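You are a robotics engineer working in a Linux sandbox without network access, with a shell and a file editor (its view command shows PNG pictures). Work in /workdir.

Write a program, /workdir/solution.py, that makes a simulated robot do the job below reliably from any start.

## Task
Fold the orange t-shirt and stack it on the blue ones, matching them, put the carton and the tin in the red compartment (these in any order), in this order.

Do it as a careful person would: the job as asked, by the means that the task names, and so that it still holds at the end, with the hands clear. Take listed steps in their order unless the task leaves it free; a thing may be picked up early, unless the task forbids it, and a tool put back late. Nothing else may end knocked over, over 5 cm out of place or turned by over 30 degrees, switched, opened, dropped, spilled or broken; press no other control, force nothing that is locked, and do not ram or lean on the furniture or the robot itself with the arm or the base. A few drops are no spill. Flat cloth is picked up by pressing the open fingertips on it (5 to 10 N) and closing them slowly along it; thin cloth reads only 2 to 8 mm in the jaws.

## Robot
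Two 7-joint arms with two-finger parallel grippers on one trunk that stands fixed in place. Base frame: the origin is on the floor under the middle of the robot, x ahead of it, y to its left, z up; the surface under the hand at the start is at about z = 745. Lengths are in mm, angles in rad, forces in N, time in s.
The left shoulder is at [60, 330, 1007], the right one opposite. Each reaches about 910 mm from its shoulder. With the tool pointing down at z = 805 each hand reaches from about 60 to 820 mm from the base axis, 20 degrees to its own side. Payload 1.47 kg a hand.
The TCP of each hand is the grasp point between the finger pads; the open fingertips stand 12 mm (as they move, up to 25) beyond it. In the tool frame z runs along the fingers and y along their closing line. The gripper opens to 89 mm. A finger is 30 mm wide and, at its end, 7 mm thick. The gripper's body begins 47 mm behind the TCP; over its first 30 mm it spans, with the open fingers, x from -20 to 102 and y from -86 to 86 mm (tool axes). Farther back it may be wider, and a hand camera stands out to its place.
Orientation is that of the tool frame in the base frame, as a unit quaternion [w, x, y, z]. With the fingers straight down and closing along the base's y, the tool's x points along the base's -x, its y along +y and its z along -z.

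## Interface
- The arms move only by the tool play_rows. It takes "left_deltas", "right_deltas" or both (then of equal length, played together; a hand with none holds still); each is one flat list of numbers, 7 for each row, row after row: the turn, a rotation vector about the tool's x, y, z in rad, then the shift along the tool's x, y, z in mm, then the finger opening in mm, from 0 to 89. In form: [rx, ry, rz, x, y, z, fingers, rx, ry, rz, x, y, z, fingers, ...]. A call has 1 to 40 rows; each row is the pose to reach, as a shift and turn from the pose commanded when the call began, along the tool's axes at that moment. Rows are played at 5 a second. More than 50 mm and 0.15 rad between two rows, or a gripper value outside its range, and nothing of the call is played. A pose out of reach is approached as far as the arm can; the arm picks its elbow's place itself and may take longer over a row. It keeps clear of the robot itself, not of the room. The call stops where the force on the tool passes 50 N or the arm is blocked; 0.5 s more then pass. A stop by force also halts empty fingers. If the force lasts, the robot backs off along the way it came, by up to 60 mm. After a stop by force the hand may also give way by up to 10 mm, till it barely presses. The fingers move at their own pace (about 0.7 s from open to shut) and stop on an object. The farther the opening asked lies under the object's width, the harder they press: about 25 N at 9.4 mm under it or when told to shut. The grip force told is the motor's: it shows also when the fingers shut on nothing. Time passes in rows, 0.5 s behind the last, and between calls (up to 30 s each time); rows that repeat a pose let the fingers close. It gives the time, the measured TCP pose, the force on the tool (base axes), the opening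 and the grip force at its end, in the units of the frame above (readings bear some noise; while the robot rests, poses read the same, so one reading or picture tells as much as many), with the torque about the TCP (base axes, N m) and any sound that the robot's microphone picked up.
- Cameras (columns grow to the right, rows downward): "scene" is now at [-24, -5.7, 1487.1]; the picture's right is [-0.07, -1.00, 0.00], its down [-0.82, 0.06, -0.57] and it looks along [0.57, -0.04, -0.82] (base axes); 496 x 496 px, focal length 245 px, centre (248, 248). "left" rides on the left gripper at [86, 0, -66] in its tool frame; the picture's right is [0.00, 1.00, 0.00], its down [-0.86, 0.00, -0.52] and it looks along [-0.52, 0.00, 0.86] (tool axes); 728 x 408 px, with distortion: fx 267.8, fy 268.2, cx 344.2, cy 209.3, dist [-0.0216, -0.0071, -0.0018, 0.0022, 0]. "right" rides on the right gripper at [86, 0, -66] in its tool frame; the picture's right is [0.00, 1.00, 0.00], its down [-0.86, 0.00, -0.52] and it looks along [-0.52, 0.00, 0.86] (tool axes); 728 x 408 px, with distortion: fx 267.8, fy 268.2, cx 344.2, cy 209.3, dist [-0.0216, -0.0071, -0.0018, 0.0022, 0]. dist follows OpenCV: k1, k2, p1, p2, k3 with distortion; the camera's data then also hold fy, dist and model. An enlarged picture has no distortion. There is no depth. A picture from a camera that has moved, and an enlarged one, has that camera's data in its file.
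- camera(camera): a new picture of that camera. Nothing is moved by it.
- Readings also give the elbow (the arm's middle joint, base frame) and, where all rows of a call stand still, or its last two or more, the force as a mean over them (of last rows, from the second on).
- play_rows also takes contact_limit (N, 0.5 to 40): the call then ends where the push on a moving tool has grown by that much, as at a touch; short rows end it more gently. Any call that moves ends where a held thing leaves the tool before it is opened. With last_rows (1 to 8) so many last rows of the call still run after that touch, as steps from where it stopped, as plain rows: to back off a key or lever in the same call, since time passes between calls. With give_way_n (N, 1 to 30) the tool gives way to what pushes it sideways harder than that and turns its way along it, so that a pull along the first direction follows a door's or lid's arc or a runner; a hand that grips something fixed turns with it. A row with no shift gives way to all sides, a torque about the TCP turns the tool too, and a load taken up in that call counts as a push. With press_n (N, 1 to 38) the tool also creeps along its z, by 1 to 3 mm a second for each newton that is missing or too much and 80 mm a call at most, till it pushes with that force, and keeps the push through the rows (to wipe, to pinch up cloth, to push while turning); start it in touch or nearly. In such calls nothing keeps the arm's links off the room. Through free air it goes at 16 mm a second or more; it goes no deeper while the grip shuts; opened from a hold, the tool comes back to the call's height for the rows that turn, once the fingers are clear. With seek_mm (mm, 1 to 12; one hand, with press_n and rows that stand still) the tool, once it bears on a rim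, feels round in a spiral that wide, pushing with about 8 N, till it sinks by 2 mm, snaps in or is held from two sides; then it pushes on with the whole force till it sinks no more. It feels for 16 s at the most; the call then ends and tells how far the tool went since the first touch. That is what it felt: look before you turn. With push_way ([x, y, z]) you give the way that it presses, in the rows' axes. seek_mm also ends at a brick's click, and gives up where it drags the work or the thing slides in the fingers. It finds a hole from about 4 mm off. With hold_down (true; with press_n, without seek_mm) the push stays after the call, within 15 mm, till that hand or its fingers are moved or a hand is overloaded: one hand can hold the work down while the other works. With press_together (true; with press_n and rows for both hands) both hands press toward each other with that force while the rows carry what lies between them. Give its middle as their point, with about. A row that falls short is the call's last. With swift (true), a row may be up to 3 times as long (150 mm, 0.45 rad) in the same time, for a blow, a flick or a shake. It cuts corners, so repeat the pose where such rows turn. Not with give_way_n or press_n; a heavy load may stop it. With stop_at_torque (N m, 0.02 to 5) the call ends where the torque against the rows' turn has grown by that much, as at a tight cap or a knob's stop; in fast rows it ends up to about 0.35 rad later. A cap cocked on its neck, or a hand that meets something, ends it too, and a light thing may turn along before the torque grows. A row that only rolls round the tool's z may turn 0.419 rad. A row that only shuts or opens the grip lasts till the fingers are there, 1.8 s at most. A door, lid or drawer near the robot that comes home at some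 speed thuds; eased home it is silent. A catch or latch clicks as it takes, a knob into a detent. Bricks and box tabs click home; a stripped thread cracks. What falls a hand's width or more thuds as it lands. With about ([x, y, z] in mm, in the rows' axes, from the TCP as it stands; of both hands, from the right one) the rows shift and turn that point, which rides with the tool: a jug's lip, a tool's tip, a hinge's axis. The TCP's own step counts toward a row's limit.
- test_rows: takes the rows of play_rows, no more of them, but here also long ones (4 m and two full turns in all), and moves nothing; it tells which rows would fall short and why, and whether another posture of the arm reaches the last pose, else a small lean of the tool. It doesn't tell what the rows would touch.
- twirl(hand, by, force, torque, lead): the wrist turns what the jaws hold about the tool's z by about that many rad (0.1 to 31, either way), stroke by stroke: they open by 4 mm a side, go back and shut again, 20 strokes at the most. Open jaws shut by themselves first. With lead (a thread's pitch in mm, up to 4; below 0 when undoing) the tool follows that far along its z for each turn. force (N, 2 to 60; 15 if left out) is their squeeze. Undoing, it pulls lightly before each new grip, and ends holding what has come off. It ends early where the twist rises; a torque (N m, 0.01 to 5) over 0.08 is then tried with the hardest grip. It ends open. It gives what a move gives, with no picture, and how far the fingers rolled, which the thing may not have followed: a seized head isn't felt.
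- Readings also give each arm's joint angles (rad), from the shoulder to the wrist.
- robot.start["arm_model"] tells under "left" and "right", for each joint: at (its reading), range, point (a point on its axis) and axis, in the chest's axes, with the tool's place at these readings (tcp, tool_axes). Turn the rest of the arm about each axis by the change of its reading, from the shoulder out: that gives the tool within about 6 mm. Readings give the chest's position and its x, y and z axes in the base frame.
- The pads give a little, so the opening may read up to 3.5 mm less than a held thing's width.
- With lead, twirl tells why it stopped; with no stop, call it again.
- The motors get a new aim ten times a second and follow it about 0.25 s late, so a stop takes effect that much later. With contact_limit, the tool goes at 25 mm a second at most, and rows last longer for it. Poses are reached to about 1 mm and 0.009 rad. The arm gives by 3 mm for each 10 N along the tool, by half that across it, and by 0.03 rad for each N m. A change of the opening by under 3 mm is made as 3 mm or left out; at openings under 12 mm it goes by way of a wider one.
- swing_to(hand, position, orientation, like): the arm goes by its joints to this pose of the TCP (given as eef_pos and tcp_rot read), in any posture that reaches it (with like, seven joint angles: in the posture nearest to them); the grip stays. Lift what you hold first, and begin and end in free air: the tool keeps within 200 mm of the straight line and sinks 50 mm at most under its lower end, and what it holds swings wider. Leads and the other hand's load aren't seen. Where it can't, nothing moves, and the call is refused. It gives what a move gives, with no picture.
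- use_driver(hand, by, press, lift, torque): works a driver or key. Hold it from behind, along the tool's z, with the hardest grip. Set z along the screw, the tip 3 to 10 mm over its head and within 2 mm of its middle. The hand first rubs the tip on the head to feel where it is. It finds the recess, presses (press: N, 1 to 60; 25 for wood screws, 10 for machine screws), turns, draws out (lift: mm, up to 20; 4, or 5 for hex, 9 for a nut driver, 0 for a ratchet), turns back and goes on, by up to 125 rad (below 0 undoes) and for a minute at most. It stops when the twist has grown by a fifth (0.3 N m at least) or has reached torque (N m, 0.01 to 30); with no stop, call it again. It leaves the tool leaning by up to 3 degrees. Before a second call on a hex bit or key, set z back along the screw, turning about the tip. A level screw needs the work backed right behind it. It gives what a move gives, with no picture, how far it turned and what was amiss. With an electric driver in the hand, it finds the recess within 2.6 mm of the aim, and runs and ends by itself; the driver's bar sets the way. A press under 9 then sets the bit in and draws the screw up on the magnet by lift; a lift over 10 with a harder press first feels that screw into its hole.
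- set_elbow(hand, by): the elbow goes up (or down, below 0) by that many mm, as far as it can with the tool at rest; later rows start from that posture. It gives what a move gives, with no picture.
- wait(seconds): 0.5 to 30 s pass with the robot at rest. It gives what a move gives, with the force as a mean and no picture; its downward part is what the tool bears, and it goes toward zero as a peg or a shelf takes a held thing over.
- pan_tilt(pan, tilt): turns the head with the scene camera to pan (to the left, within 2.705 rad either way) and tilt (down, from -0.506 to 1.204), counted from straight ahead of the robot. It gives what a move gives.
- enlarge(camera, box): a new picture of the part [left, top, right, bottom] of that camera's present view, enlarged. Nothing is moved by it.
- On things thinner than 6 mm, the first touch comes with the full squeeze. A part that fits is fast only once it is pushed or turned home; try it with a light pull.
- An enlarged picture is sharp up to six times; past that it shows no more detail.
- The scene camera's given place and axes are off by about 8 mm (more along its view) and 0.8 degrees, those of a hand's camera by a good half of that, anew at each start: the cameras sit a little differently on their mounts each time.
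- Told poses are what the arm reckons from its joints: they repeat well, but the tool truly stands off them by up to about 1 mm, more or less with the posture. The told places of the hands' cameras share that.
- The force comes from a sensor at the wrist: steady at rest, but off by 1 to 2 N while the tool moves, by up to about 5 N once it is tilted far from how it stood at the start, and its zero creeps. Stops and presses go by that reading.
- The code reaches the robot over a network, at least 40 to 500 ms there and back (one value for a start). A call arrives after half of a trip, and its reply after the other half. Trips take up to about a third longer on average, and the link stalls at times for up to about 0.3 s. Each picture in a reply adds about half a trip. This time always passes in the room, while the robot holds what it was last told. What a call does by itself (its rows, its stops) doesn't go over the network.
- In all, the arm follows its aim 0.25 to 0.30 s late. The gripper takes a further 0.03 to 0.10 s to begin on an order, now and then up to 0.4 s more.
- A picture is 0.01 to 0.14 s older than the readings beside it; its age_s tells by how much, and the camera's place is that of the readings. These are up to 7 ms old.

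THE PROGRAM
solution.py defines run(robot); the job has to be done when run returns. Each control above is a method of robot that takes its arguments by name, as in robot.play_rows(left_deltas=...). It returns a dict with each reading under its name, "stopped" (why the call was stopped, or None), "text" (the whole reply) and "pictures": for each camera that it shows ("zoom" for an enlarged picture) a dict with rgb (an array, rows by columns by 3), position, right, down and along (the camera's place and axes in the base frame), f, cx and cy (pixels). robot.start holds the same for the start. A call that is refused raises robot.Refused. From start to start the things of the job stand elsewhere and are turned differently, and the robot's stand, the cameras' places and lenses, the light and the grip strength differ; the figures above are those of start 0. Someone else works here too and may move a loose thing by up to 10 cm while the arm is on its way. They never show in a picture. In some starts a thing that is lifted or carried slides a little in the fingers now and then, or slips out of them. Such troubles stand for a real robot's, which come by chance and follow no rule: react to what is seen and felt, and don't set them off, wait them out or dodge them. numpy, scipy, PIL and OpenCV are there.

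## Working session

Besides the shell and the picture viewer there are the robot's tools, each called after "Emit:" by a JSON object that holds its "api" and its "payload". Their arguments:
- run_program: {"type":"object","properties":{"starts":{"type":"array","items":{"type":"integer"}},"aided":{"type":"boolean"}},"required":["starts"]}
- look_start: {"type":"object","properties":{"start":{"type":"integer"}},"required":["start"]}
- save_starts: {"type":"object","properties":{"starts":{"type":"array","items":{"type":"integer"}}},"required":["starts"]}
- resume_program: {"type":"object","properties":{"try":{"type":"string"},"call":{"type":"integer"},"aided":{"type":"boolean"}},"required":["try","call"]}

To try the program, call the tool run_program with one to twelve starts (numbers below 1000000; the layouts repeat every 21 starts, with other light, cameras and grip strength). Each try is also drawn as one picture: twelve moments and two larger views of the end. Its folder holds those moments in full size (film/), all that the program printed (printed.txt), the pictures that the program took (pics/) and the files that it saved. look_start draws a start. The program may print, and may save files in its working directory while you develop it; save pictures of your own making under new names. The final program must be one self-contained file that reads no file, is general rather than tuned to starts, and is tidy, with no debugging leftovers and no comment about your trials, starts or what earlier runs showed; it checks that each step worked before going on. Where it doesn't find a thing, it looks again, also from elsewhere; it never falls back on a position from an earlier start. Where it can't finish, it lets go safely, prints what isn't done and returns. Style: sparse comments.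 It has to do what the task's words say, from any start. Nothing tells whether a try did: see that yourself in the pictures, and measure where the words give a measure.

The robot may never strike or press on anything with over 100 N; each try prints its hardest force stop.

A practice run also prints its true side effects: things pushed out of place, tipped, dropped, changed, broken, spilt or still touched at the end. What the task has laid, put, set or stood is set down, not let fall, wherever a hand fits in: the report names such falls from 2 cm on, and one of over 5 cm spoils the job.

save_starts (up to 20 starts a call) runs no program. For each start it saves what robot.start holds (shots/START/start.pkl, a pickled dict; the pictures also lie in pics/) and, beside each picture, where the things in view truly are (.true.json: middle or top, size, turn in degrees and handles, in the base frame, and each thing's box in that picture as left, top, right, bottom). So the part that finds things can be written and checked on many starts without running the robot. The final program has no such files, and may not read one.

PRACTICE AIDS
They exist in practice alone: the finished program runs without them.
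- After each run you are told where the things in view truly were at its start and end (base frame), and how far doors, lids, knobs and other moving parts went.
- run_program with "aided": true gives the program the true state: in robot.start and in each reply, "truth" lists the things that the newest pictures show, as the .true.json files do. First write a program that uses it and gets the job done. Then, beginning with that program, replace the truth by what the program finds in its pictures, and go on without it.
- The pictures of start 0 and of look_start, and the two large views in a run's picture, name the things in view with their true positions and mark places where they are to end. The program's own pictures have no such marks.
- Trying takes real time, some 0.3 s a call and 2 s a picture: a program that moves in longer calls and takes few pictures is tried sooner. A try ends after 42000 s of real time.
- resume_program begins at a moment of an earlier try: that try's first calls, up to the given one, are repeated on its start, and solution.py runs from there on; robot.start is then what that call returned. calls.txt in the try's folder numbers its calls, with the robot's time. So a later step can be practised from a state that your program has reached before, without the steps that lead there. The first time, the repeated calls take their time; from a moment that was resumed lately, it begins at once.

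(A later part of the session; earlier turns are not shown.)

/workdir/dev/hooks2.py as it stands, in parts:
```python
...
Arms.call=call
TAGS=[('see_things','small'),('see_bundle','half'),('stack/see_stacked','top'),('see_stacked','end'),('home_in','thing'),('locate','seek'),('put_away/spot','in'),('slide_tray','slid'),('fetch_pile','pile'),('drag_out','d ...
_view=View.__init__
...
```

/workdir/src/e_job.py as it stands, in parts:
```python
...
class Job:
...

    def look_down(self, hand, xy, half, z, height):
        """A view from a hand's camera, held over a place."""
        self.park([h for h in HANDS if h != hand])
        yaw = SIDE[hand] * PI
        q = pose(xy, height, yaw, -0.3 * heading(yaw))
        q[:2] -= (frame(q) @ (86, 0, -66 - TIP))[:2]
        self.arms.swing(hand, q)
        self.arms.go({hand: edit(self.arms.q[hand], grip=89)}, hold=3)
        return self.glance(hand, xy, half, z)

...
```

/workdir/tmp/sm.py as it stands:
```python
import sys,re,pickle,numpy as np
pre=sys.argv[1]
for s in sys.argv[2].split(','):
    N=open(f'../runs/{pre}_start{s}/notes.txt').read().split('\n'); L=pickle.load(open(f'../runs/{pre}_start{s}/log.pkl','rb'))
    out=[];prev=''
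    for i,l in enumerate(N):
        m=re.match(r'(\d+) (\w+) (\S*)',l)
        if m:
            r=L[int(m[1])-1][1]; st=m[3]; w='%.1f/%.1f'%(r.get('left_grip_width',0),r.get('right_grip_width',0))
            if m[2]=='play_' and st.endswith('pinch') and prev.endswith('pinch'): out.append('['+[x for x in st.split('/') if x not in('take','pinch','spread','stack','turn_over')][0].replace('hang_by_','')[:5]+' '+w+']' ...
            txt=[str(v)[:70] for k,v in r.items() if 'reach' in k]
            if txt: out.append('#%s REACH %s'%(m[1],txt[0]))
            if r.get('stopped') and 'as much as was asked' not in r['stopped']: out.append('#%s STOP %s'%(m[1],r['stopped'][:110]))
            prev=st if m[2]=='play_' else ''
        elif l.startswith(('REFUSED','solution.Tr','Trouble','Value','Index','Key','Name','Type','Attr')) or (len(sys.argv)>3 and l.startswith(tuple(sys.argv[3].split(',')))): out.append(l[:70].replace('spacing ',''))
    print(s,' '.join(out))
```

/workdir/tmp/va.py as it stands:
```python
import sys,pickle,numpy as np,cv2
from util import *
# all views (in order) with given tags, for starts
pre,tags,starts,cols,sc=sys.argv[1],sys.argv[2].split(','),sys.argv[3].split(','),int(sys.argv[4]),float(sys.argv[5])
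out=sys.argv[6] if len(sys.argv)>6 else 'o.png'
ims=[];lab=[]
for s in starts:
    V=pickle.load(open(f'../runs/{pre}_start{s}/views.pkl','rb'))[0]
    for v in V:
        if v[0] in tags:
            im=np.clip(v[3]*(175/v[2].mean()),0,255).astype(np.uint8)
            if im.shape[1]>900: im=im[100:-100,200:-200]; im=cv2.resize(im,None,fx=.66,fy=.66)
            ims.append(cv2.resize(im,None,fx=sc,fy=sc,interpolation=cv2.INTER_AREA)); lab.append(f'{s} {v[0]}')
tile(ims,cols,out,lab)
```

Emit:
{"api": "run_program", "payload": {"starts": [43,44,45,54,55,46,48,49,50,52,56,60], "aided": true}}

```text
start 43: the program ran to its end; ended at 508 s after 224 calls; force stops 0; side effects: none; picture: runs/015_start43/film.png
truly, at the start (base frame, mm): orange t-shirt middle [584.0, 223.0, 777.0], its own corners (two of the hem, then the upper outer ends) [[509.0, 196.0, 746.0], [577.0, 224.0, 746.0], [660.0, 143.0, 746.0], [509.0, 281.0, 746.0]], the middle of its top edge [671.0, 226.0, 750.0], 21% lying open; carton middle [408.0, 127.0, 757.0], turned 75.0 degrees; red compartment top [576.0, -590.0, 750.0], turned -96.0 degrees; tin middle [277.0, 171.0, 758.0], turned -82.0 degrees
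truly, at the end (base frame, mm): orange t-shirt middle [391.0, -575.0, 807.0], its own corners (two of the hem, then the upper outer ends) [[442.0, -586.0, 819.0], [467.0, -650.0, 793.0], [421.0, -639.0, 817.0], [444.0, -617.0, 826.0]], the middle of its top edge [483.0, -568.0, 797.0], 25% lying open; carton middle [590.0, -539.0, 762.0], turned 84.0 degrees; red compartment top [578.0, -589.0, 750.0], turned -96.0 degrees; tin middle [578.0, -649.0, 763.0], turned -68.0 degrees; folded blue t-shirt middle [399.0, -571.0, 781.0], turned -96.0 degrees; gift tray middle [445.0, -576.0, 756.0], turned -96.0 degrees; folded blue t-shirt middle [403.0, -577.0, 760.0], turned -96.0 degrees

start 44: the program ran to its end; ended at 1302 s after 474 calls; force stops 0; side effects: none; picture: runs/015_start44/film.png
truly, at the start (base frame, mm): orange t-shirt middle [735.0, 321.0, 777.0], its own corners (two of the hem, then the upper outer ends) [[658.0, 304.0, 746.0], [728.0, 323.0, 746.0], [800.0, 231.0, 746.0], [669.0, 388.0, 746.0]], the middle of its top edge [822.0, 312.0, 750.0], 21% lying open; carton middle [470.0, 252.0, 757.0], turned -170.0 degrees; red compartment top [607.0, -425.0, 750.0], turned -90.0 degrees; tin middle [384.0, 328.0, 758.0], turned -70.0 degrees; folded blue t-shirt middle [427.0, -425.0, 781.0], turned -90.0 degrees; folded blue t-shirt middle [433.0, -426.0, 760.0], turned -90.0 degrees; gift tray middle [473.0, -425.0, 756.0], turned -90.0 degrees
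truly, at the end (base frame, mm): orange t-shirt middle [439.0, -404.0, 806.0], its own corners (two of the hem, then the upper outer ends) [[497.0, -398.0, 806.0], [504.0, -432.0, 798.0], [461.0, -445.0, 812.0], [505.0, -437.0, 810.0]], the middle of its top edge [548.0, -403.0, 791.0], 26% lying open; carton middle [613.0, -357.0, 762.0], turned 89.0 degrees; red compartment top [613.0, -413.0, 750.0], turned -91.0 degrees; tin middle [612.0, -467.0, 763.0], turned -75.0 degrees; folded blue t-shirt middle [433.0, -410.0, 781.0], turned -91.0 degrees; gift tray middle [479.0, -411.0, 756.0], turned -91.0 degrees; folded blue t-shirt middle [437.0, -412.0, 760.0], turned -91.0 degrees
The t-shirt differs from the pile by 30 mm.
Starting over with the t-shirt: the second side is not folded neatly

start 45: the program ran to its end; ended at 470 s after 221 calls; force stops 0; side effects: none; picture: runs/015_start45/film.png
truly, at the start (base frame, mm): orange t-shirt middle [693.0, 149.0, 777.0], its own corners (two of the hem, then the upper outer ends) [[618.0, 124.0, 746.0], [686.0, 151.0, 746.0], [767.0, 67.0, 746.0], [620.0, 209.0, 746.0]], the middle of its top edge [780.0, 150.0, 750.0], 20% lying open; carton middle [381.0, 123.0, 757.0], turned -125.0 degrees; red compartment top [566.0, -589.0, 750.0], turned -94.0 degrees; tin middle [294.0, 145.0, 758.0], turned -98.0 degrees
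truly, at the end (base frame, mm): orange t-shirt middle [380.0, -575.0, 807.0], its own corners (two of the hem, then the upper outer ends) [[458.0, -558.0, 810.0], [454.0, -591.0, 802.0], [405.0, -597.0, 800.0], [443.0, -611.0, 822.0]], the middle of its top edge [473.0, -590.0, 794.0], 24% lying open; carton middle [577.0, -540.0, 762.0], turned -95.0 degrees; red compartment top [568.0, -590.0, 750.0], turned -95.0 degrees; tin middle [569.0, -650.0, 763.0], turned -88.0 degrees; folded blue t-shirt middle [388.0, -575.0, 781.0], turned -95.0 degrees; gift tray middle [434.0, -579.0, 756.0], turned -95.0 degrees; folded blue t-shirt middle [393.0, -580.0, 760.0], turned -95.0 degrees

start 54: the program ran to its end; ended at 834 s after 348 calls; force stops 0; side effects: none; picture: runs/015_start54/film.png
truly, at the start (base frame, mm): orange t-shirt middle [691.0, 278.0, 777.0], its own corners (two of the hem, then the upper outer ends) [[613.0, 298.0, 746.0], [685.0, 284.0, 746.0], [708.0, 169.0, 746.0], [661.0, 368.0, 746.0]], the middle of its top edge [764.0, 232.0, 750.0], 20% lying open; carton middle [375.0, 287.0, 757.0], turned 76.0 degrees; red compartment top [577.0, -465.0, 750.0], turned -85.0 degrees; tin middle [285.0, 275.0, 758.0], turned -125.0 degrees
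truly, at the end (base frame, mm): orange t-shirt middle [392.0, -485.0, 804.0], its own corners (two of the hem, then the upper outer ends) [[459.0, -471.0, 806.0], [476.0, -517.0, 805.0], [452.0, -534.0, 802.0], [446.0, -517.0, 817.0]], the middle of its top edge [491.0, -474.0, 794.0], 27% lying open; carton middle [577.0, -414.0, 762.0], turned 96.0 degrees; red compartment top [582.0, -464.0, 750.0], turned -84.0 degrees; tin middle [590.0, -524.0, 763.0], turned -128.0 degrees; folded blue t-shirt middle [402.0, -483.0, 781.0], turned -84.0 degrees; gift tray middle [448.0, -478.0, 756.0], turned -84.0 degrees; folded blue t-shirt middle [409.0, -479.0, 760.0], turned -84.0 degrees
Starting over with the t-shirt: the hands would meet

start 55: the program ran to its end; ended at 951 s after 375 calls; force stops 0; side effects: none; picture: runs/015_start55/film.png
truly, at the start (base frame, mm): orange t-shirt middle [665.0, 196.0, 777.0], its own corners (two of the hem, then the upper outer ends) [[587.0, 180.0, 746.0], [658.0, 198.0, 746.0], [727.0, 105.0, 746.0], [599.0, 265.0, 746.0]], the middle of its top edge [751.0, 185.0, 750.0], 20% lying open; carton middle [388.0, 197.0, 757.0], turned -138.0 degrees; red compartment top [577.0, -470.0, 750.0], turned -89.0 degrees; tin middle [298.0, 256.0, 758.0], turned -98.0 degrees
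truly, at the end (base frame, mm): orange t-shirt middle [393.0, -494.0, 805.0], its own corners (two of the hem, then the upper outer ends) [[472.0, -464.0, 802.0], [492.0, -539.0, 799.0], [417.0, -455.0, 801.0], [447.0, -536.0, 809.0]], the middle of its top edge [501.0, -501.0, 798.0], 25% lying open; carton middle [587.0, -429.0, 762.0], turned -87.0 degrees; red compartment top [588.0, -475.0, 750.0], turned -87.0 degrees; tin middle [591.0, -529.0, 763.0], turned -60.0 degrees; folded blue t-shirt middle [408.0, -485.0, 781.0], turned -87.0 degrees; gift tray middle [454.0, -482.0, 756.0], turned -87.0 degrees; folded blue t-shirt middle [415.0, -483.0, 760.0], turned -87.0 degrees
The t-shirt differs from the pile by 32 mm.
Starting over with the t-shirt: the cloth could not be pinched up

start 46: the program ran to its end; ended at 495 s after 219 calls; force stops 0; side effects: none; picture: runs/015_start46/film.png
truly, at the start (base frame, mm): orange t-shirt middle [694.0, 264.0, 777.0], its own corners (two of the hem, then the upper outer ends) [[615.0, 260.0, 746.0], [687.0, 268.0, 746.0], [743.0, 165.0, 746.0], [639.0, 342.0, 746.0]], the middle of its top edge [778.0, 241.0, 750.0], 21% lying open; carton middle [505.0, 174.0, 757.0], turned 158.0 degrees; red compartment top [670.0, -536.0, 750.0], turned -92.0 degrees; tin middle [373.0, 223.0, 758.0], turned -80.0 degrees
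truly, at the end (base frame, mm): orange t-shirt middle [494.0, -528.0, 805.0], its own corners (two of the hem, then the upper outer ends) [[570.0, -504.0, 800.0], [565.0, -552.0, 799.0], [538.0, -574.0, 801.0], [568.0, -561.0, 813.0]], the middle of its top edge [603.0, -533.0, 789.0], 28% lying open; carton middle [664.0, -487.0, 762.0], turned 87.0 degrees; red compartment top [668.0, -537.0, 750.0], turned -92.0 degrees; tin middle [660.0, -597.0, 763.0], turned -61.0 degrees; folded blue t-shirt middle [488.0, -529.0, 781.0], turned -92.0 degrees; folded blue t-shirt middle [493.0, -532.0, 760.0], turned -92.0 degrees; gift tray middle [534.0, -531.0, 756.0], turned -92.0 degrees

start 48: the program ran to its end; ended at 436 s after 226 calls; force stops 0; side effects: none; picture: runs/015_start48/film.png
truly, at the start (base frame, mm): orange t-shirt middle [653.0, 277.0, 777.0], its own corners (two of the hem, then the upper outer ends) [[577.0, 300.0, 746.0], [648.0, 282.0, 746.0], [666.0, 167.0, 746.0], [627.0, 368.0, 746.0]], the middle of its top edge [724.0, 227.0, 750.0], 20% lying open; carton middle [432.0, 264.0, 757.0], turned -21.0 degrees; red compartment top [571.0, -477.0, 750.0], turned -91.0 degrees; tin middle [334.0, 256.0, 758.0], turned -97.0 degrees
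truly, at the end (base frame, mm): orange t-shirt middle [391.0, -469.0, 805.0], its own corners (two of the hem, then the upper outer ends) [[449.0, -471.0, 806.0], [456.0, -505.0, 799.0], [411.0, -529.0, 801.0], [453.0, -505.0, 819.0]], the middle of its top edge [502.0, -459.0, 793.0], 28% lying open; carton middle [588.0, -416.0, 762.0], turned -90.0 degrees; red compartment top [577.0, -472.0, 750.0], turned -90.0 degrees; tin middle [586.0, -527.0, 763.0], turned -99.0 degrees; folded blue t-shirt middle [397.0, -470.0, 781.0], turned -90.0 degrees; gift tray middle [443.0, -471.0, 756.0], turned -90.0 degrees; folded blue t-shirt middle [401.0, -472.0, 760.0], turned -90.0 degrees

start 49: the program ran to its end; ended at 1074 s after 418 calls; force stops 0; side effects: none; picture: runs/015_start49/film.png
truly, at the start (base frame, mm): orange t-shirt middle [723.0, 288.0, 777.0], its own corners (two of the hem, then the upper outer ends) [[644.0, 277.0, 746.0], [716.0, 291.0, 746.0], [780.0, 193.0, 746.0], [662.0, 360.0, 746.0]], the middle of its top edge [809.0, 272.0, 750.0], 20% lying open; carton middle [486.0, 326.0, 757.0], turned -70.0 degrees; red compartment top [611.0, -451.0, 750.0], turned -99.0 degrees; tin middle [377.0, 308.0, 758.0], turned -98.0 degrees; folded blue t-shirt middle [433.0, -423.0, 781.0], turned -99.0 degrees
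truly, at the end (base frame, mm): orange t-shirt middle [440.0, -447.0, 804.0], its own corners (two of the hem, then the upper outer ends) [[530.0, -433.0, 802.0], [519.0, -505.0, 801.0], [478.0, -494.0, 801.0], [494.0, -494.0, 809.0]], the middle of its top edge [543.0, -465.0, 793.0], 27% lying open; carton middle [623.0, -410.0, 762.0], turned -96.0 degrees; red compartment top [618.0, -456.0, 750.0], turned -96.0 degrees; tin middle [613.0, -520.0, 763.0], turned -144.0 degrees; folded blue t-shirt middle [439.0, -436.0, 781.0], turned -97.0 degrees; gift tray middle [485.0, -441.0, 756.0], turned -96.0 degrees; folded blue t-shirt middle [443.0, -443.0, 760.0], turned -97.0 degrees
The t-shirt differs from the pile by 37 mm.
Starting over with the t-shirt: the cloth could not be pinched up

start 50: the program ran to its end; ended at 476 s after 219 calls; force stops 0; side effects: none; picture: runs/015_start50/film.png
truly, at the start (base frame, mm): orange t-shirt middle [703.0, 184.0, 777.0], its own corners (two of the hem, then the upper outer ends) [[624.0, 172.0, 746.0], [696.0, 187.0, 746.0], [761.0, 90.0, 746.0], [641.0, 256.0, 746.0]], the middle of its top edge [789.0, 169.0, 750.0], 21% lying open; carton middle [437.0, 217.0, 757.0], turned 93.0 degrees; red compartment top [634.0, -534.0, 750.0], turned -91.0 degrees; tin middle [358.0, 211.0, 758.0], turned -62.0 degrees
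truly, at the end (base frame, mm): orange t-shirt middle [451.0, -541.0, 805.0], its own corners (two of the hem, then the upper outer ends) [[501.0, -525.0, 800.0], [539.0, -566.0, 801.0], [488.0, -545.0, 796.0], [513.0, -569.0, 810.0]], the middle of its top edge [553.0, -553.0, 795.0], 26% lying open; carton middle [638.0, -491.0, 762.0], turned 89.0 degrees; red compartment top [634.0, -537.0, 750.0], turned -91.0 degrees; tin middle [639.0, -600.0, 763.0], turned -64.0 degrees; folded blue t-shirt middle [454.0, -535.0, 781.0], turned -91.0 degrees; gift tray middle [500.0, -535.0, 756.0], turned -91.0 degrees; folded blue t-shirt middle [458.0, -536.0, 760.0], turned -91.0 degrees

start 52: the program ran to its end; ended at 594 s after 334 calls; force stops 6, the hardest at 67 N; side effects: hamper was pushed out of place; picture: runs/015_start52/film.png
truly, at the start (base frame, mm): orange t-shirt middle [668.0, 290.0, 777.0], its own corners (two of the hem, then the upper outer ends) [[592.0, 313.0, 746.0], [663.0, 295.0, 746.0], [679.0, 180.0, 746.0], [644.0, 381.0, 746.0]], the middle of its top edge [739.0, 239.0, 750.0], 21% lying open; carton middle [408.0, 244.0, 757.0], turned -95.0 degrees; red compartment top [557.0, -475.0, 750.0], turned -90.0 degrees; tin middle [325.0, 260.0, 758.0], turned -56.0 degrees
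truly, at the end (base frame, mm): orange t-shirt middle [381.0, -782.0, 805.0], its own corners (two of the hem, then the upper outer ends) [[479.0, -753.0, 806.0], [468.0, -817.0, 799.0], [411.0, -840.0, 801.0], [441.0, -827.0, 812.0]], the middle of its top edge [482.0, -777.0, 801.0], 26% lying open; carton middle [408.0, 244.0, 757.0], turned -95.0 degrees; red compartment top [558.0, -770.0, 750.0], turned -90.0 degrees; tin middle [564.0, -614.0, 758.0], turned -74.0 degrees; gift tray middle [424.0, -770.0, 756.0], turned -90.0 degrees; folded blue t-shirt middle [377.0, -774.0, 781.0], turned -89.0 degrees; folded blue t-shirt middle [384.0, -774.0, 760.0], turned -89.0 degrees
Stopped: the tin does not get into the red compartment. Not done: putting the tin away, putting the carton away.

start 56: the program ran to its end; ended at 465 s after 224 calls; force stops 0; side effects: none; picture: runs/015_start56/film.png
truly, at the start (base frame, mm): orange t-shirt middle [713.0, 245.0, 777.0], its own corners (two of the hem, then the upper outer ends) [[633.0, 248.0, 746.0], [706.0, 249.0, 746.0], [753.0, 142.0, 746.0], [665.0, 327.0, 746.0]], the middle of its top edge [794.0, 215.0, 750.0], 20% lying open; carton middle [460.0, 168.0, 757.0], turned 36.0 degrees; red compartment top [614.0, -529.0, 750.0], turned -89.0 degrees; tin middle [350.0, 233.0, 758.0], turned -106.0 degrees
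truly, at the end (base frame, mm): orange t-shirt middle [433.0, -520.0, 805.0], its own corners (two of the hem, then the upper outer ends) [[496.0, -513.0, 810.0], [483.0, -522.0, 805.0], [479.0, -578.0, 800.0], [499.0, -565.0, 815.0]], the middle of its top edge [539.0, -511.0, 793.0], 26% lying open; carton middle [625.0, -466.0, 762.0], turned 90.0 degrees; red compartment top [617.0, -523.0, 750.0], turned -90.0 degrees; tin middle [625.0, -576.0, 763.0], turned -70.0 degrees; folded blue t-shirt middle [437.0, -524.0, 781.0], turned -90.0 degrees; gift tray middle [483.0, -523.0, 756.0], turned -90.0 degrees; folded blue t-shirt middle [443.0, -524.0, 760.0], turned -90.0 degrees

start 60: the program ran to its end; ended at 544 s after 252 calls; force stops 0; side effects: none; picture: runs/015_start60/film.png
truly, at the start (base frame, mm): orange t-shirt middle [700.0, 229.0, 777.0], its own corners (two of the hem, then the upper outer ends) [[622.0, 243.0, 746.0], [694.0, 234.0, 746.0], [724.0, 121.0, 746.0], [665.0, 317.0, 746.0]], the middle of its top edge [776.0, 187.0, 750.0], 21% lying open; carton middle [465.0, 156.0, 757.0], turned -142.0 degrees; red compartment top [623.0, -516.0, 750.0], turned -87.0 degrees; tin middle [339.0, 189.0, 758.0], turned -102.0 degrees
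truly, at the end (base frame, mm): orange t-shirt middle [436.0, -529.0, 804.0], its own corners (two of the hem, then the upper outer ends) [[502.0, -540.0, 803.0], [503.0, -560.0, 800.0], [492.0, -483.0, 800.0], [509.0, -551.0, 816.0]], the middle of its top edge [542.0, -521.0, 793.0], 27% lying open; carton middle [622.0, -471.0, 762.0], turned -86.0 degrees; red compartment top [624.0, -518.0, 750.0], turned -87.0 degrees; tin middle [628.0, -580.0, 763.0], turned -80.0 degrees; folded blue t-shirt middle [444.0, -528.0, 781.0], turned -87.0 degrees; gift tray middle [490.0, -525.0, 756.0], turned -87.0 degrees; folded blue t-shirt middle [451.0, -526.0, 760.0], turned -87.0 degrees
```

```bash
cd /workdir/tmp; n=$(grep -n "return_tray" ../runs/015_start52/notes.txt | head -1 | cut -d: -f1); sed -n "$((n-3)),$((n+62))p" ../runs/015_start52/notes.txt | sed -E "s/\('l'[^)]*\) //; s/ real [0-9]+//; s/look_down/ld/; s/put_away/pa/" | cut -c1-200 | grep -v "/ld \|ld/swing"
```

```text
112 enlar stack/see_stacked/over_tray/ld/glance/enlarge t 259.5 ('r', [405, -255, 1139], [0.3, -1.2, -0.6], 88.9)   
bundle ok 1 [188,219] 0.869 [-98,-100] [88,122]
113 swing return_tray/slide_tray/swing t 262.1 ('r', [499, -88, 940], [-0.1, -1.2, -0.3], 88.9)   
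114 play_ return_tray/slide_tray t 263.3 ('r', [500, -88, 855], [-0.2, -0.6, -0.3], 84.0)   
115 play_ return_tray/slide_tray t 267.5 ('r', [499, -88, 765], [0.1, -1.0, -0.3], 84.0)   
116 play_ return_tray/slide_tray t 271.7 ('r', [437, -327, 765], [0.6, -0.1, -0.3], 84.0)   
117 play_ return_tray/slide_tray t 273.5 ('r', [438, -315, 940], [0.4, -1.2, -0.6], 84.0)   
120 enlar return_tray/slide_tray/over_tray/ld/glance/enlarge t 277.1 ('r', [344, -472, 1139], [0.1, -1.4, -0.2], 88.9)   
123 enlar see_stacked/over_tray/ld/glance/enlarge t 279.5 ('r', [347, -468, 1139], [-0.1, -1.5, -0.2], 88.9)   
124 swing pa/locate/see_things/look/park/swing t 281.8 ('r', [540, -534, 1010], [0.0, -1.5, -0.3], 88.9)   
125 enlar pa/locate/see_things/look/enlarge t 281.8 ('r', [540, -534, 1010], [0.0, -1.5, -0.3], 88.9)   
128 enlar pa/shift/home_in/from_above/spot/ld/glance/enlarge t 286.3 ('r', [540, -534, 1010], [0.2, -1.2, -0.2], 88.9)   
129 play_ pa/shift/home_in t 288.1 ('r', [540, -534, 1010], [0.0, -1.1, 0.2], 88.9)   
130 enlar pa/shift/home_in/glance/enlarge t 288.1 ('r', [540, -534, 1010], [0.0, -1.1, 0.2], 88.9)   
131 play_ pa/shift t 289.0 ('r', [540, -534, 1010], [0.1, -1.1, 0.2], 88.9)   
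132 play_ pa/shift t 291.2 ('r', [540, -534, 1010], [0.1, -1.2, 0.0], 88.9)   
133 play_ pa/shift t 293.4 ('r', [540, -534, 1010], [0.0, -1.2, 0.2], 88.9)   
134 play_ pa/shift t 297.4 ('r', [540, -535, 1010], [-0.1, -1.5, -0.1], 88.9)   
135 play_ pa/shift/set_down t 298.5 ('r', [540, -535, 1010], [-0.1, -1.4, -0.1], 88.9)   
136 play_ pa/shift/set_down t 301.2 ('r', [540, -535, 1010], [-0.1, -1.4, -0.3], 88.9)  stopped in row 10 (left hand): the force on the tool changed by as much as was asked; the commanded pose now lie
137 play_ pa/shift t 303.8 ('r', [540, -535, 1010], [0.1, -1.2, -0.1], 88.9)   
138 swing pa/locate/see_things/look/park/swing t 306.0 ('r', [540, -534, 1010], [-0.2, -1.0, -0.1], 88.9)   
139 enlar pa/locate/see_things/look/enlarge t 306.0 ('r', [540, -534, 1010], [-0.2, -1.0, -0.1], 88.9)   
142 enlar pa/find_compartment/over_tray/ld/glance/enlarge t 309.7 ('r', [347, -468, 1139], [0.0, -1.4, 0.0], 88.9)   
145 enlar pa/shift/home_in/from_above/spot/ld/glance/enlarge t 313.5 ('r', [410, -120, 939], [-0.2, -1.6, -0.1], 88.9)   
146 play_ pa/shift/home_in t 315.5 ('r', [479, -118, 815], [0.3, -1.4, 0.3], 88.9)   
147 enlar pa/shift/home_in/glance/enlarge t 315.5 ('r', [479, -118, 815], [0.3, -1.4, 0.3], 88.9)   
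148 play_ pa/shift t 316.4 ('r', [486, -118, 810], [-0.3, -1.1, -0.1], 88.9)   
149 play_ pa/shift t 318.6 ('r', [486, -118, 770], [-0.1, -1.2, -0.2], 88.9)   
150 play_ pa/shift t 320.8 ('r', [486, -118, 770], [-0.1, -0.9, 0.1], 49.1)   
151 play_ pa/shift t 323.6 ('r', [563, -355, 803], [0.6, -0.9, 0.1], 37.7)  stopped in row 12 (right hand): the held thing left the tool; the commanded pose is now the measured one 
152 play_ pa/shift t 326.0 ('r', [563, -355, 940], [-0.6, -1.2, -0.5], 65.5)   
153 swing pa/locate/see_things/look/park/swing t 328.1 ('r', [540, -533, 1009], [-0.2, -1.1, 0.0], 65.5)   
154 enlar pa/locate/see_things/look/enlarge t 328.1 ('r', [540, -533, 1009], [-0.2, -1.1, 0.0], 65.5)   
157 enlar pa/find_compartment/over_tray/ld/glance/enlarge t 332.7 ('r', [346, -468, 1139], [0.4, -1.4, 0.1], 88.4)   
160 enlar pa/shift/home_in/from_above/spot/ld/glance/enlarge t 336.0 ('r', [504, -305, 939], [-0.2, -1.5, 0.2], 88.4)   
161 play_ pa/shift/home_in t 337.9 ('r', [573, -302, 815], [0.1, -1.2, 0.0], 88.4)   
162 enlar pa/shift/home_in/glance/enlarge t 337.9 ('r', [573, -302, 815], [0.1, -1.2, 0.0], 88.4)   
163 play_ pa/shift t 338.9 ('r', [578, -304, 810], [-0.1, -1.4, 0.3], 88.4)   
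164 play_ pa/shift t 341.1 ('r', [578, -304, 770], [-0.3, -1.2, 0.0], 88.4)   
165 play_ pa/shift t 347.8 ('r', [579, -304, 772], [0.1, -2.1, 3.1], 53.6)   
166 play_ pa/shift t 350.4 ('r', [564, -528, 802], [-0.6, -1.0, -3.6], 54.1)   
167 play_ pa/shift/set_down t 351.4 ('r', [564, -528, 802], [0.1, -0.8, -3.5], 54.1)   
168 play_ pa/shift/set_down t 353.8 ('r', [565, -529, 773], [-0.3, -0.5, -0.5], 53.6)  stopped in row 9 (right hand): the force on the tool changed by as much as was asked; the commanded pose now lies
169 play_ pa/shift t 356.2 ('r', [564, -529, 940], [0.1, -1.2, -0.6], 69.7)   
170 swing pa/locate/see_things/look/park/swing t 357.4 ('r', [540, -534, 1011], [-0.2, -1.1, -0.4], 69.9)   
171 enlar pa/locate/see_things/look/enlarge t 357.4 ('r', [540, -534, 1011], [-0.2, -1.1, -0.4], 69.9)   
174 enlar pa/locate/spot/ld/glance/enlarge t 360.6 ('r', [501, -468, 1029], [-0.4, -1.4, 0.3], 88.9)   
```

View /workdir/runs/015_start52/film.png

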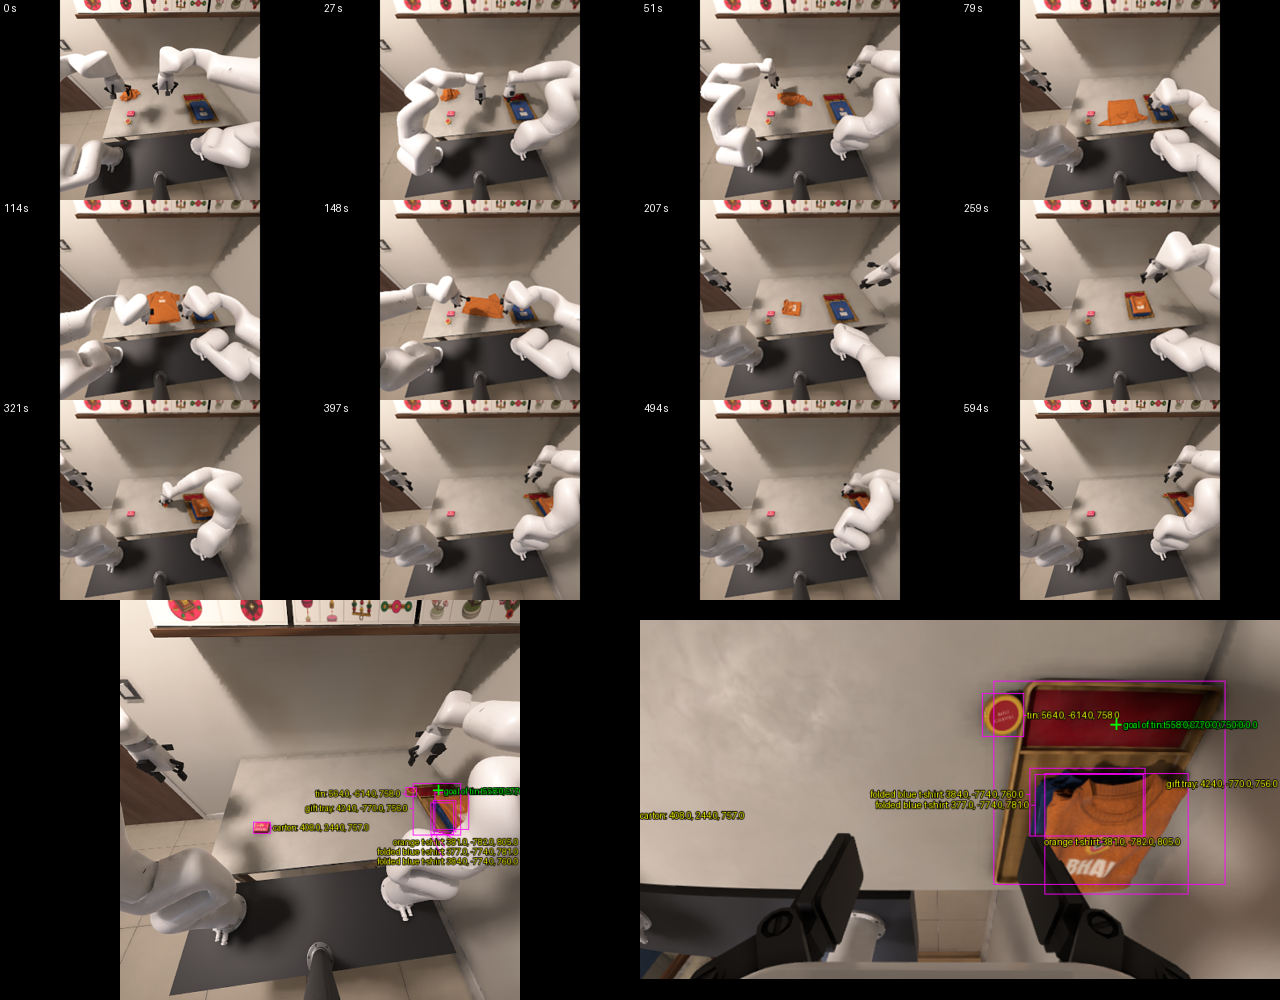

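```bash
cd /workdir/tmp && python sm.py 015 43,44,45,54,55,46,48,49,50,52,56,60 PRINT,flat,side,bundle,hem | sed 's/\.0 / /g; s/Starting over with the t-shirt//' | cut -c1-2300; python va.py 015 top 43,44,45,54,55,46,48,49,50,52,56,60 7 0.6 o.png
```

```text
43 [drag_ 3.7/0.0] [tips 3.7/8.1] hem ok 0 284 [hem 6.4/6.4] flat ok 1 2.2 [154,-154] [407,407] [153,159] 0.014999999664723873 [first 5.3/3.7] side ok 0 1.1 [0,1] [81,86] [145,153] [417,419,427] [167,214,244,228,2 [secon 2.1/3.2] side ok 0 1.4 [-6,0] [82,88] [84,91] [423,417,421] [89,89,90,90,91,91] [fold_ 4.8/4.8] bundle ok 1 [187,215] 0.881 [-90,-65] [99,152] bundle ok 1 [187,215] 0.881 [-93,-108] [94,107] [lay_o 7.6/6.4] bundle ok 1 [202,232] 0.832 [-102,-114] [104,121]
44 [drag_ 2.9/0.0] [tips 3.5/4.5] hem ok 0 298 [hem 3.8/8.0] flat ok 1 1.9 [152,-152] [428,425] [155,164] 0.014000000432133675 [first 3.5/4.8] side ok 0 1.4 [6,3] [82,87] [154,158] [438,441,446] [161,213,242,225,2 [secon 3.5/2.6] #77 REACH row 3 (row 3: the arm would meet the robot's body; short by 4 mm and side ok 0 1.9 [6,3] [83,88] [86,88] [439,446,420] [80,84,85,86,85,86] [fold_ 5.1/4.5] bundle ok 1 [192,221] 0.81 [-103,-38] [95,176] bundle ok 1 [192,221] 0.808 [-96,-110] [96,111] [lay_o 6.7/4.8] #110 REACH row 11 (row 11: the arm is stretched; short by 1 mm and 0 rad) bundle ok 1 [218,238] 0.807 [-112,-108] [108,130] PRINT The t-shirt differs from the pile by 30 mm. [shake 40.0/1.9] [tips 8.3/7.7] hem ok 1 323 [hem 7.7/7.7] flat NO 0 5.6 [122,-122] [321,95] [-116,164] 0.08500000089406967 [tips 8.0/3.2] hem ok 0 273 [hem 8.0/4.5] flat NO 0 3.2 [120,-120] [408,241] [-42,141] 0.05400000140070915 [tips 3.8/6.1] hem ok 0 270 [hem 3.5/4.8] flat NO 1 2 [146,-146] [420,419] [134,165] 0.023000000044703484 [tips 9.0/4.5] hem ok 0 300 [hem 3.8/8.0] flat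 ok 1 1.8 [139,-139] [422,426] [150,164] 0.014000000432133675 [first 3.2/3.5] side ok 0 1.5 [-6,4] [82,86] [152,156] [443,443,443] [153,198,232,233, [secon 2.6/2.6] side NO 0 2.1 [-17,8] [78,89] [86,92] [451,443,439] [96,93,92,91,91,92 PRINT : the second side is not folded ne [shake 3.2/39.7] [tips 3.5/2.9] hem NO 1 ? [tips 3.5/9.0] hem ok 0 280 [hem 3.5/8.0] flat ok 1 3.2 [140,-140] [430,428] [151,163] 0.020999999716877937 [first 3.2/3.8] side ok 0 1.8 [-3,3] [84,86] [156,161] [436,438,443] [165,214,242,227, [secon 4.5/2.6] side ok 0 2.2 [-9,5] [82,87] [81,83] [446,440,440] [89,84,82,83,83,82] [fold_ 5.8/4.5] bundle ok 1 [177,231] 0.868 [-82,-40] [95,195] bundle ok 1 [177,231] 0.865 [-89,-116] [89,116] [lay_o 8.0/6.4] bundle ok 1 [195,229] 0.879 [-83,-105] [110,130]
45 [drag_ 1.9/0.0] [tips 3.5/4.9] hem ok 0 301 [hem 7.3/3.2] flat ok 1 2.5 [146,-146] [426,416] [153,163] 0.012000000104308128 [first 3.5/4.9] side ok 0 1.3 [5,2] [81,87] [154,158] [434,438,446] [165,216,245,221,2 [secon 5.1/2.4] side ok 0 1.1 [-1,2] [83,86] [81,83] [440,437,439] [83,86,85,83,83,83] [fold_ 3.2/4.1] bundle ok 1 [178,213] 0.86 [-87,-53] [91,161] bundle ok 1 [178,214] 0.857 [-89,-107] [89,107] [lay_o 6.8/8.1] bundle ok 1 [183,229] 0.844 [-91,-116] [91,115]
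54 [drag_ 3.1/0.0] [tips 3.9/5.7] hem NO 0 ? [tips 7.5/7.5] hem ok 1 285 [hem 2.9/6.0] flat NO 0 4.8 [130,-130] [368,436] [104,220] 0.032999999821186066 [tips 3.9/8.3] hem ok 0 291 PRINT : the hands would meet [tips 7.5/3.1] hem NO 0 ? [tips 4.7/3.6] hem NO 1 ? [tips 7.3/3.6] hem NO 0 ? [tips 2.9/3.6] hem NO 1 ? [tips 2.3/3.6] hem ok 0 258 [hem 2.1/6.8] [hem 33.3/6.8] [hem 40.3/6.8] [hem 3.1/6.8] flat NO 1 4.4 [128,-128] [402,326] [-29,172] 0.08299999684095383 [tips 3.6/3.9] hem ok 0 302 [hem 6.0/6.5] flat ok 1 2.3 [139,-139] [430,430] [148,166] 0.014000000432133675 [first 4.4/4.4] side ok 0 1.3 [2,2] [84,86] [155,157] [438,438,441] [162,207,249,227,2 [secon 2.3/1.6] side ok 0 1.4 [-9,1] [84,88] [82,92] [443,437,434] [93,93,93,93,92,92] [fold_ 6.0/6.0] bundle ok 1 [186,222] 0.9 [-93,-52] [106,175] bundle ok 1 [186,222] 0.899 [-93,-111] [93,111] [lay_o 7.3/8.3] bundle ok 1 [202,233] 0.863 [-94,-117] [107,118]
55 [drag_ 4.0/0.0] [tips 4.0/4.3] hem ok 0 298 [hem 4.3/3.7] flat ok 1 2.4 [147,-147] [426,430] [153,159] 0.014999999664723873 [first 3.7/7.1] side ok 0 1.3 [4,2] [82,86] [155,158] [436,439,445] [167,217,247,227,2 [secon 2.8/1.9] side ok 0 1.7 [-8,1] [81,89] [82,91] [444,438,437] [93,93,92,92,92,91] [fold_ 3.1/6.8] bundle ok 1 [183,230] 0.875 [-90,-51] [102,183] bundle ok 1 [184,230] 0.871 [-92,-115] [92,115] [lay_o 7.1/6.8] bundle ok 1 [222,238] 0.824 [-113,-117] [108,122] PRINT The t-shirt differs from the pile by 32 mm. [shake 39.7/2.5] [tips 0.0/0.0] [tips 36.0/36.0] [tips 42.8/42.8] [tips 0.0/0.0] [tips 43.1/42.8] [tips 49.9/49.9] [tips 0.0/0.0] [tips 49.6/49.6] [tips 56.7/56.4] [tips 0.0/0.0] PRINT : the cloth could not be pinched u [shake 30.1/2.8] [tips 7.8/4.0] hem ok 0 270 [hem 4.0/4.0] flat NO 0 4.7 [139,-139] [288,171] [-119,152] 0.05999999865889549 [tips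 3.7/4.3] hem ok 0 282 [hem 5.3/4.0] flat ok 1 3.8 [139,-139] [432,424] [153,158] 0.009999999776482582 [first 4.3/4.3] side ok 0 2.5 [-2,4] [84,86] [154,161] [431,430,430] [134,184,229,251, [secon 2.5/1.6] side ok 0 2.4 [-12,4] [83,87] [88,93] [438,431,423] [94,96,98,99,96,94 [fold_ 4.0/4.0] bundle ok 1 [188,217] 0.878 [-95,-57] [96,167] bundle ok 1 [188,218] 0.875 [-94,-109] [94,109] [lay_o 7.1/8.1] bundle ok 1 [193,227] 0.886 [-113,-118] [85,109] #309 STOP stopped in row 18 (right hand): the held thing left the tool; the commanded pose is now the measured one
46 [drag_ 3.2/0.0] [tips 3.6/6.5] hem ok 0 293 [hem 6.5/6.8] flat ok 1 1.8 [141,-141] [426,429] [153,164] 0.017999999225139618 [first 4.1/4.4] side ok 0 1 [5,3] [83,86] [155,162] [441,445,449] [160,216,243,233,2 [secon 4.8/2.4] #72 REACH row 4 (row 4: the arm would meet the robot's body; short by 6 mm and side ok 0 0.9 [1,3] [84,86] [78,85] [446,447,444] [87,88,87,86,85,85] [fold_ 6.5/7.1] bundle ok 1 [180,237] 0.886 [-89,-41] [93,197] bundle ok 1 [180,237] 0.885 [-90,-118] [90,119] [lay_o 6.5/6.5] bundle ok 1 [201,230] 0.866 [-95,-106] [107,128]
48 [drag_ 5.1/0.0] [tips 3.5/6.4] hem ok 0 290 [hem 7.7/7.0] flat ok 1 2.4 [141,-141] [428,428] [147,161] 0.027000000700354576 [first 2.9/3.8] side ok 0 1.5 [5,1] [84,87] [152,154] [436,439,448] [172,217,241,229,2 [secon 2.9/2.6] side ok 0 1.3 [-6,4] [81,85] [89,93] [445,443,446] [89,90,90,91,91,92] [fold_ 4.5/6.4] bundle ok 1 [180,231] 0.898 [-88,-41] [94,190] bundle ok 1 [180,231] 0.898 [-90,-116] [90,116] [lay_o 6.4/7.7] bundle ok 1 [200,242] 0.903 [-95,-118] [107,124]
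49 [drag_ 2.7/0.0] [tips 3.7/8.8] hem ok 0 296 [hem 4.4/7.5] flat ok 1 2.6 [153,-153] [408,411] [154,159] 0.02199999988079071 [first 4.1/4.4] side ok 0 1.1 [5,2] [81,86] [143,151] [429,430,427] [165,213,247,224,2 [secon 2.4/2.0] side ok 0 1.1 [-5,2] [81,87] [85,91] [439,425,421] [88,88,90,90,90,91] [fold_ 4.4/4.4] bundle ok 1 [184,208] 0.847 [-89,-60] [96,149] bundle ok 1 [184,208] 0.847 [-92,-104] [92,104] [lay_o 7.5/6.8] bundle ok 1 [219,223] 0.835 [-125,-102] [95,121] [lay_o 8.2/7.1] bundle ok 1 [227,234] 0.784 [-115,-107] [111,127] PRINT The t-shirt differs from the pile by 37 mm. [shake 39.4/2.4] [tips 0.0/0.0] [tips 36.0/36.0] [tips 42.8/42.8] [tips 0.0/0.0] [tips 42.5/43.2] [tips 50.3/50.3] [tips 0.0/0.0] [tips 50.0/50.3] [tips 57.1/57.1] [tips 0.0/0.0] PRINT : the cloth could not be pinched u [shake 29.9/4.4] [tips 8.5/3.1] hem ok 0 270 [hem 2.4/2.7] [hem 33.3/2.7] [hem 40.5/2.7] [hem 4.8/2.7] flat NO 0 2 [106,-106] [392,239] [-84,147] 0.11599999666213989 [tips 8.5/2.0] hem ok 0 278 [hem 3.1/3.1] flat NO 1 2.5 [139,-139] [412,406] [125,167] 0.04399999976158142 [tips 4.4/7.1] hem ok 0 308 [hem 7.5/7.1] flat ok 1 2.2 [158,-158] [408,410] [153,160] 0.012000000104308128 [first 3.1/3.7] side ok 0 1 [2,1] [83,86] [149,159] [434,432,430] [161,208,242,233,2 [secon 3.1/2.4] side ok 0 0.8 [-3,2] [80,86] [93,98] [439,430,427] [86,88,89,90,90,92] [fold_ 6.5/4.1] bundle ok 1 [187,207] 0.881 [-100,-50] [91,154] bundle ok 1 [187,207] 0.881 [-94,-103] [93,104] [lay_o 6.8/7.1] bundle ok 1 [193,224] 0.9 [-105,-105] [88,119]
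50 [drag_ 2.4/0.0] [tips 4.1/4.4] hem ok 0 300 [hem 7.1/3.6] flat ok 1 3.1 [141,-141] [432,430] [156,160] 0.013000000268220901 [first 3.6/7.7] side ok 0 1.4 [1,1] [84,86] [156,158] [438,440,443] [159,214,244,233,2 [secon 4.8/1.5] #72 REACH row 3 (row 3: the arm would meet the robot's body; short by 4 mm and side ok 0 1.2 [-3,1] [82,88] [80,89] [447,442,440] [83,84,85,86,87,88] [fold_ 4.1/4.4] bundle ok 1 [187,211] 0.846 [-92,-47] [95,167] bundle ok 1 [187,211] 0.847 [-94,-106] [93,105] [lay_o 8.0/7.1] bundle ok 1 [196,227] 0.872 [-105,-109] [91,119]
52 [drag_ 4.7/0.0] [tips 3.6/5.2] hem ok 0 300 [hem 5.7/6.0] flat ok 1 1.7 [151,-151] [419,423] [156,161] 0.013000000268220901 [first 4.4/3.9] side ok 0 2.3 [4,1] [83,86] [151,153] [431,435,438] [166,216,253,229,2 [secon 4.7/1.6] side ok 0 1.6 [3,2] [83,90] [84,89] [442,432,433] [85,87,87,87,87,88] [fold_ 6.5/5.7] bundle ok 1 [193,205] 0.849 [-100,-56] [93,149] bundle ok 1 [194,205] 0.848 [-97,-103] [97,103] [lay_o 4.7/6.8] bundle ok 1 [188,219] 0.869 [-98,-100] [88,122] #151 STOP stopped in row 12 (right hand): the held thing left the tool; the commanded pose is now the measured one #189 STOP stopped in row 9 (right hand): the force on the tool passed its limit at 60 N (the readings are from after the #215 STOP stopped in row 6 (right hand): the force on the tool passed its limit at 66 N (the readings are from after the #241 STOP stopped in row 6 (right hand): the force on the tool passed its limit at 66 N (the readings are from after the #267 STOP stopped in row 6 (right hand): the force on the tool passed its limit at 67 N (the readings are from after the #293 STOP stopped in row 6 (right hand): the force on the tool passed its limit at 66 N (the readings are from after the #319 STOP stopped in row 6 (right hand): the force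 on the tool passed its limit at 63 N (the readings are from after the PRINT Stopped: the tin does not get into the red compartment. Not done
56 [drag_ 3.1/0.0] [tips 3.9/3.9] hem ok 0 295 [hem 7.5/3.9] flat ok 1 2.5 [152,-152] [418,416] [154,159] 0.028999999165534973 [first 3.1/3.6] side ok 0 1.4 [6,2] [82,86] [152,157] [436,440,449] [170,221,245,221,2 [secon 3.6/2.3] side ok 0 1.3 [-2,1] [84,88] [75,85] [442,440,445] [84,86,85,85,85,85] [fold_ 4.7/6.8] bundle ok 1 [179,214] 0.87 [-87,-40] [100,179] bundle ok 1 [179,215] 0.871 [-89,-107] [90,107] [lay_o 8.3/7.5] bundle ok 1 [193,236] 0.891 [-88,-113] [106,124]
60 [drag_ 3.1/0.0] [tips 3.5/9.0] hem ok 0 288 [hem 2.7/3.9] flat NO 1 5.6 [148,-148] [435,433] [142,160] 0.024000000208616257 [tips 3.5/7.4] hem ok 0 309 [hem 3.1/3.5] flat ok 1 2.1 [143,-143] [426,427] [148,163] 0.013000000268220901 [first 3.9/3.5] side ok 0 1.4 [7,4] [81,86] [153,160] [442,445,451] [173,217,247,223,2 [secon 3.1/2.0] side ok 0 1.4 [1,4] [82,88] [83,89] [446,444,446] [89,89,88,89,89,90] [fold_ 5.1/6.2] bundle ok 1 [189,224] 0.853 [-95,-45] [95,182] bundle ok 1 [189,224] 0.851 [-95,-112] [94,112] [lay_o 6.6/8.2] bundle ok 1 [207,237] 0.833 [-97,-116] [110,120]
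```

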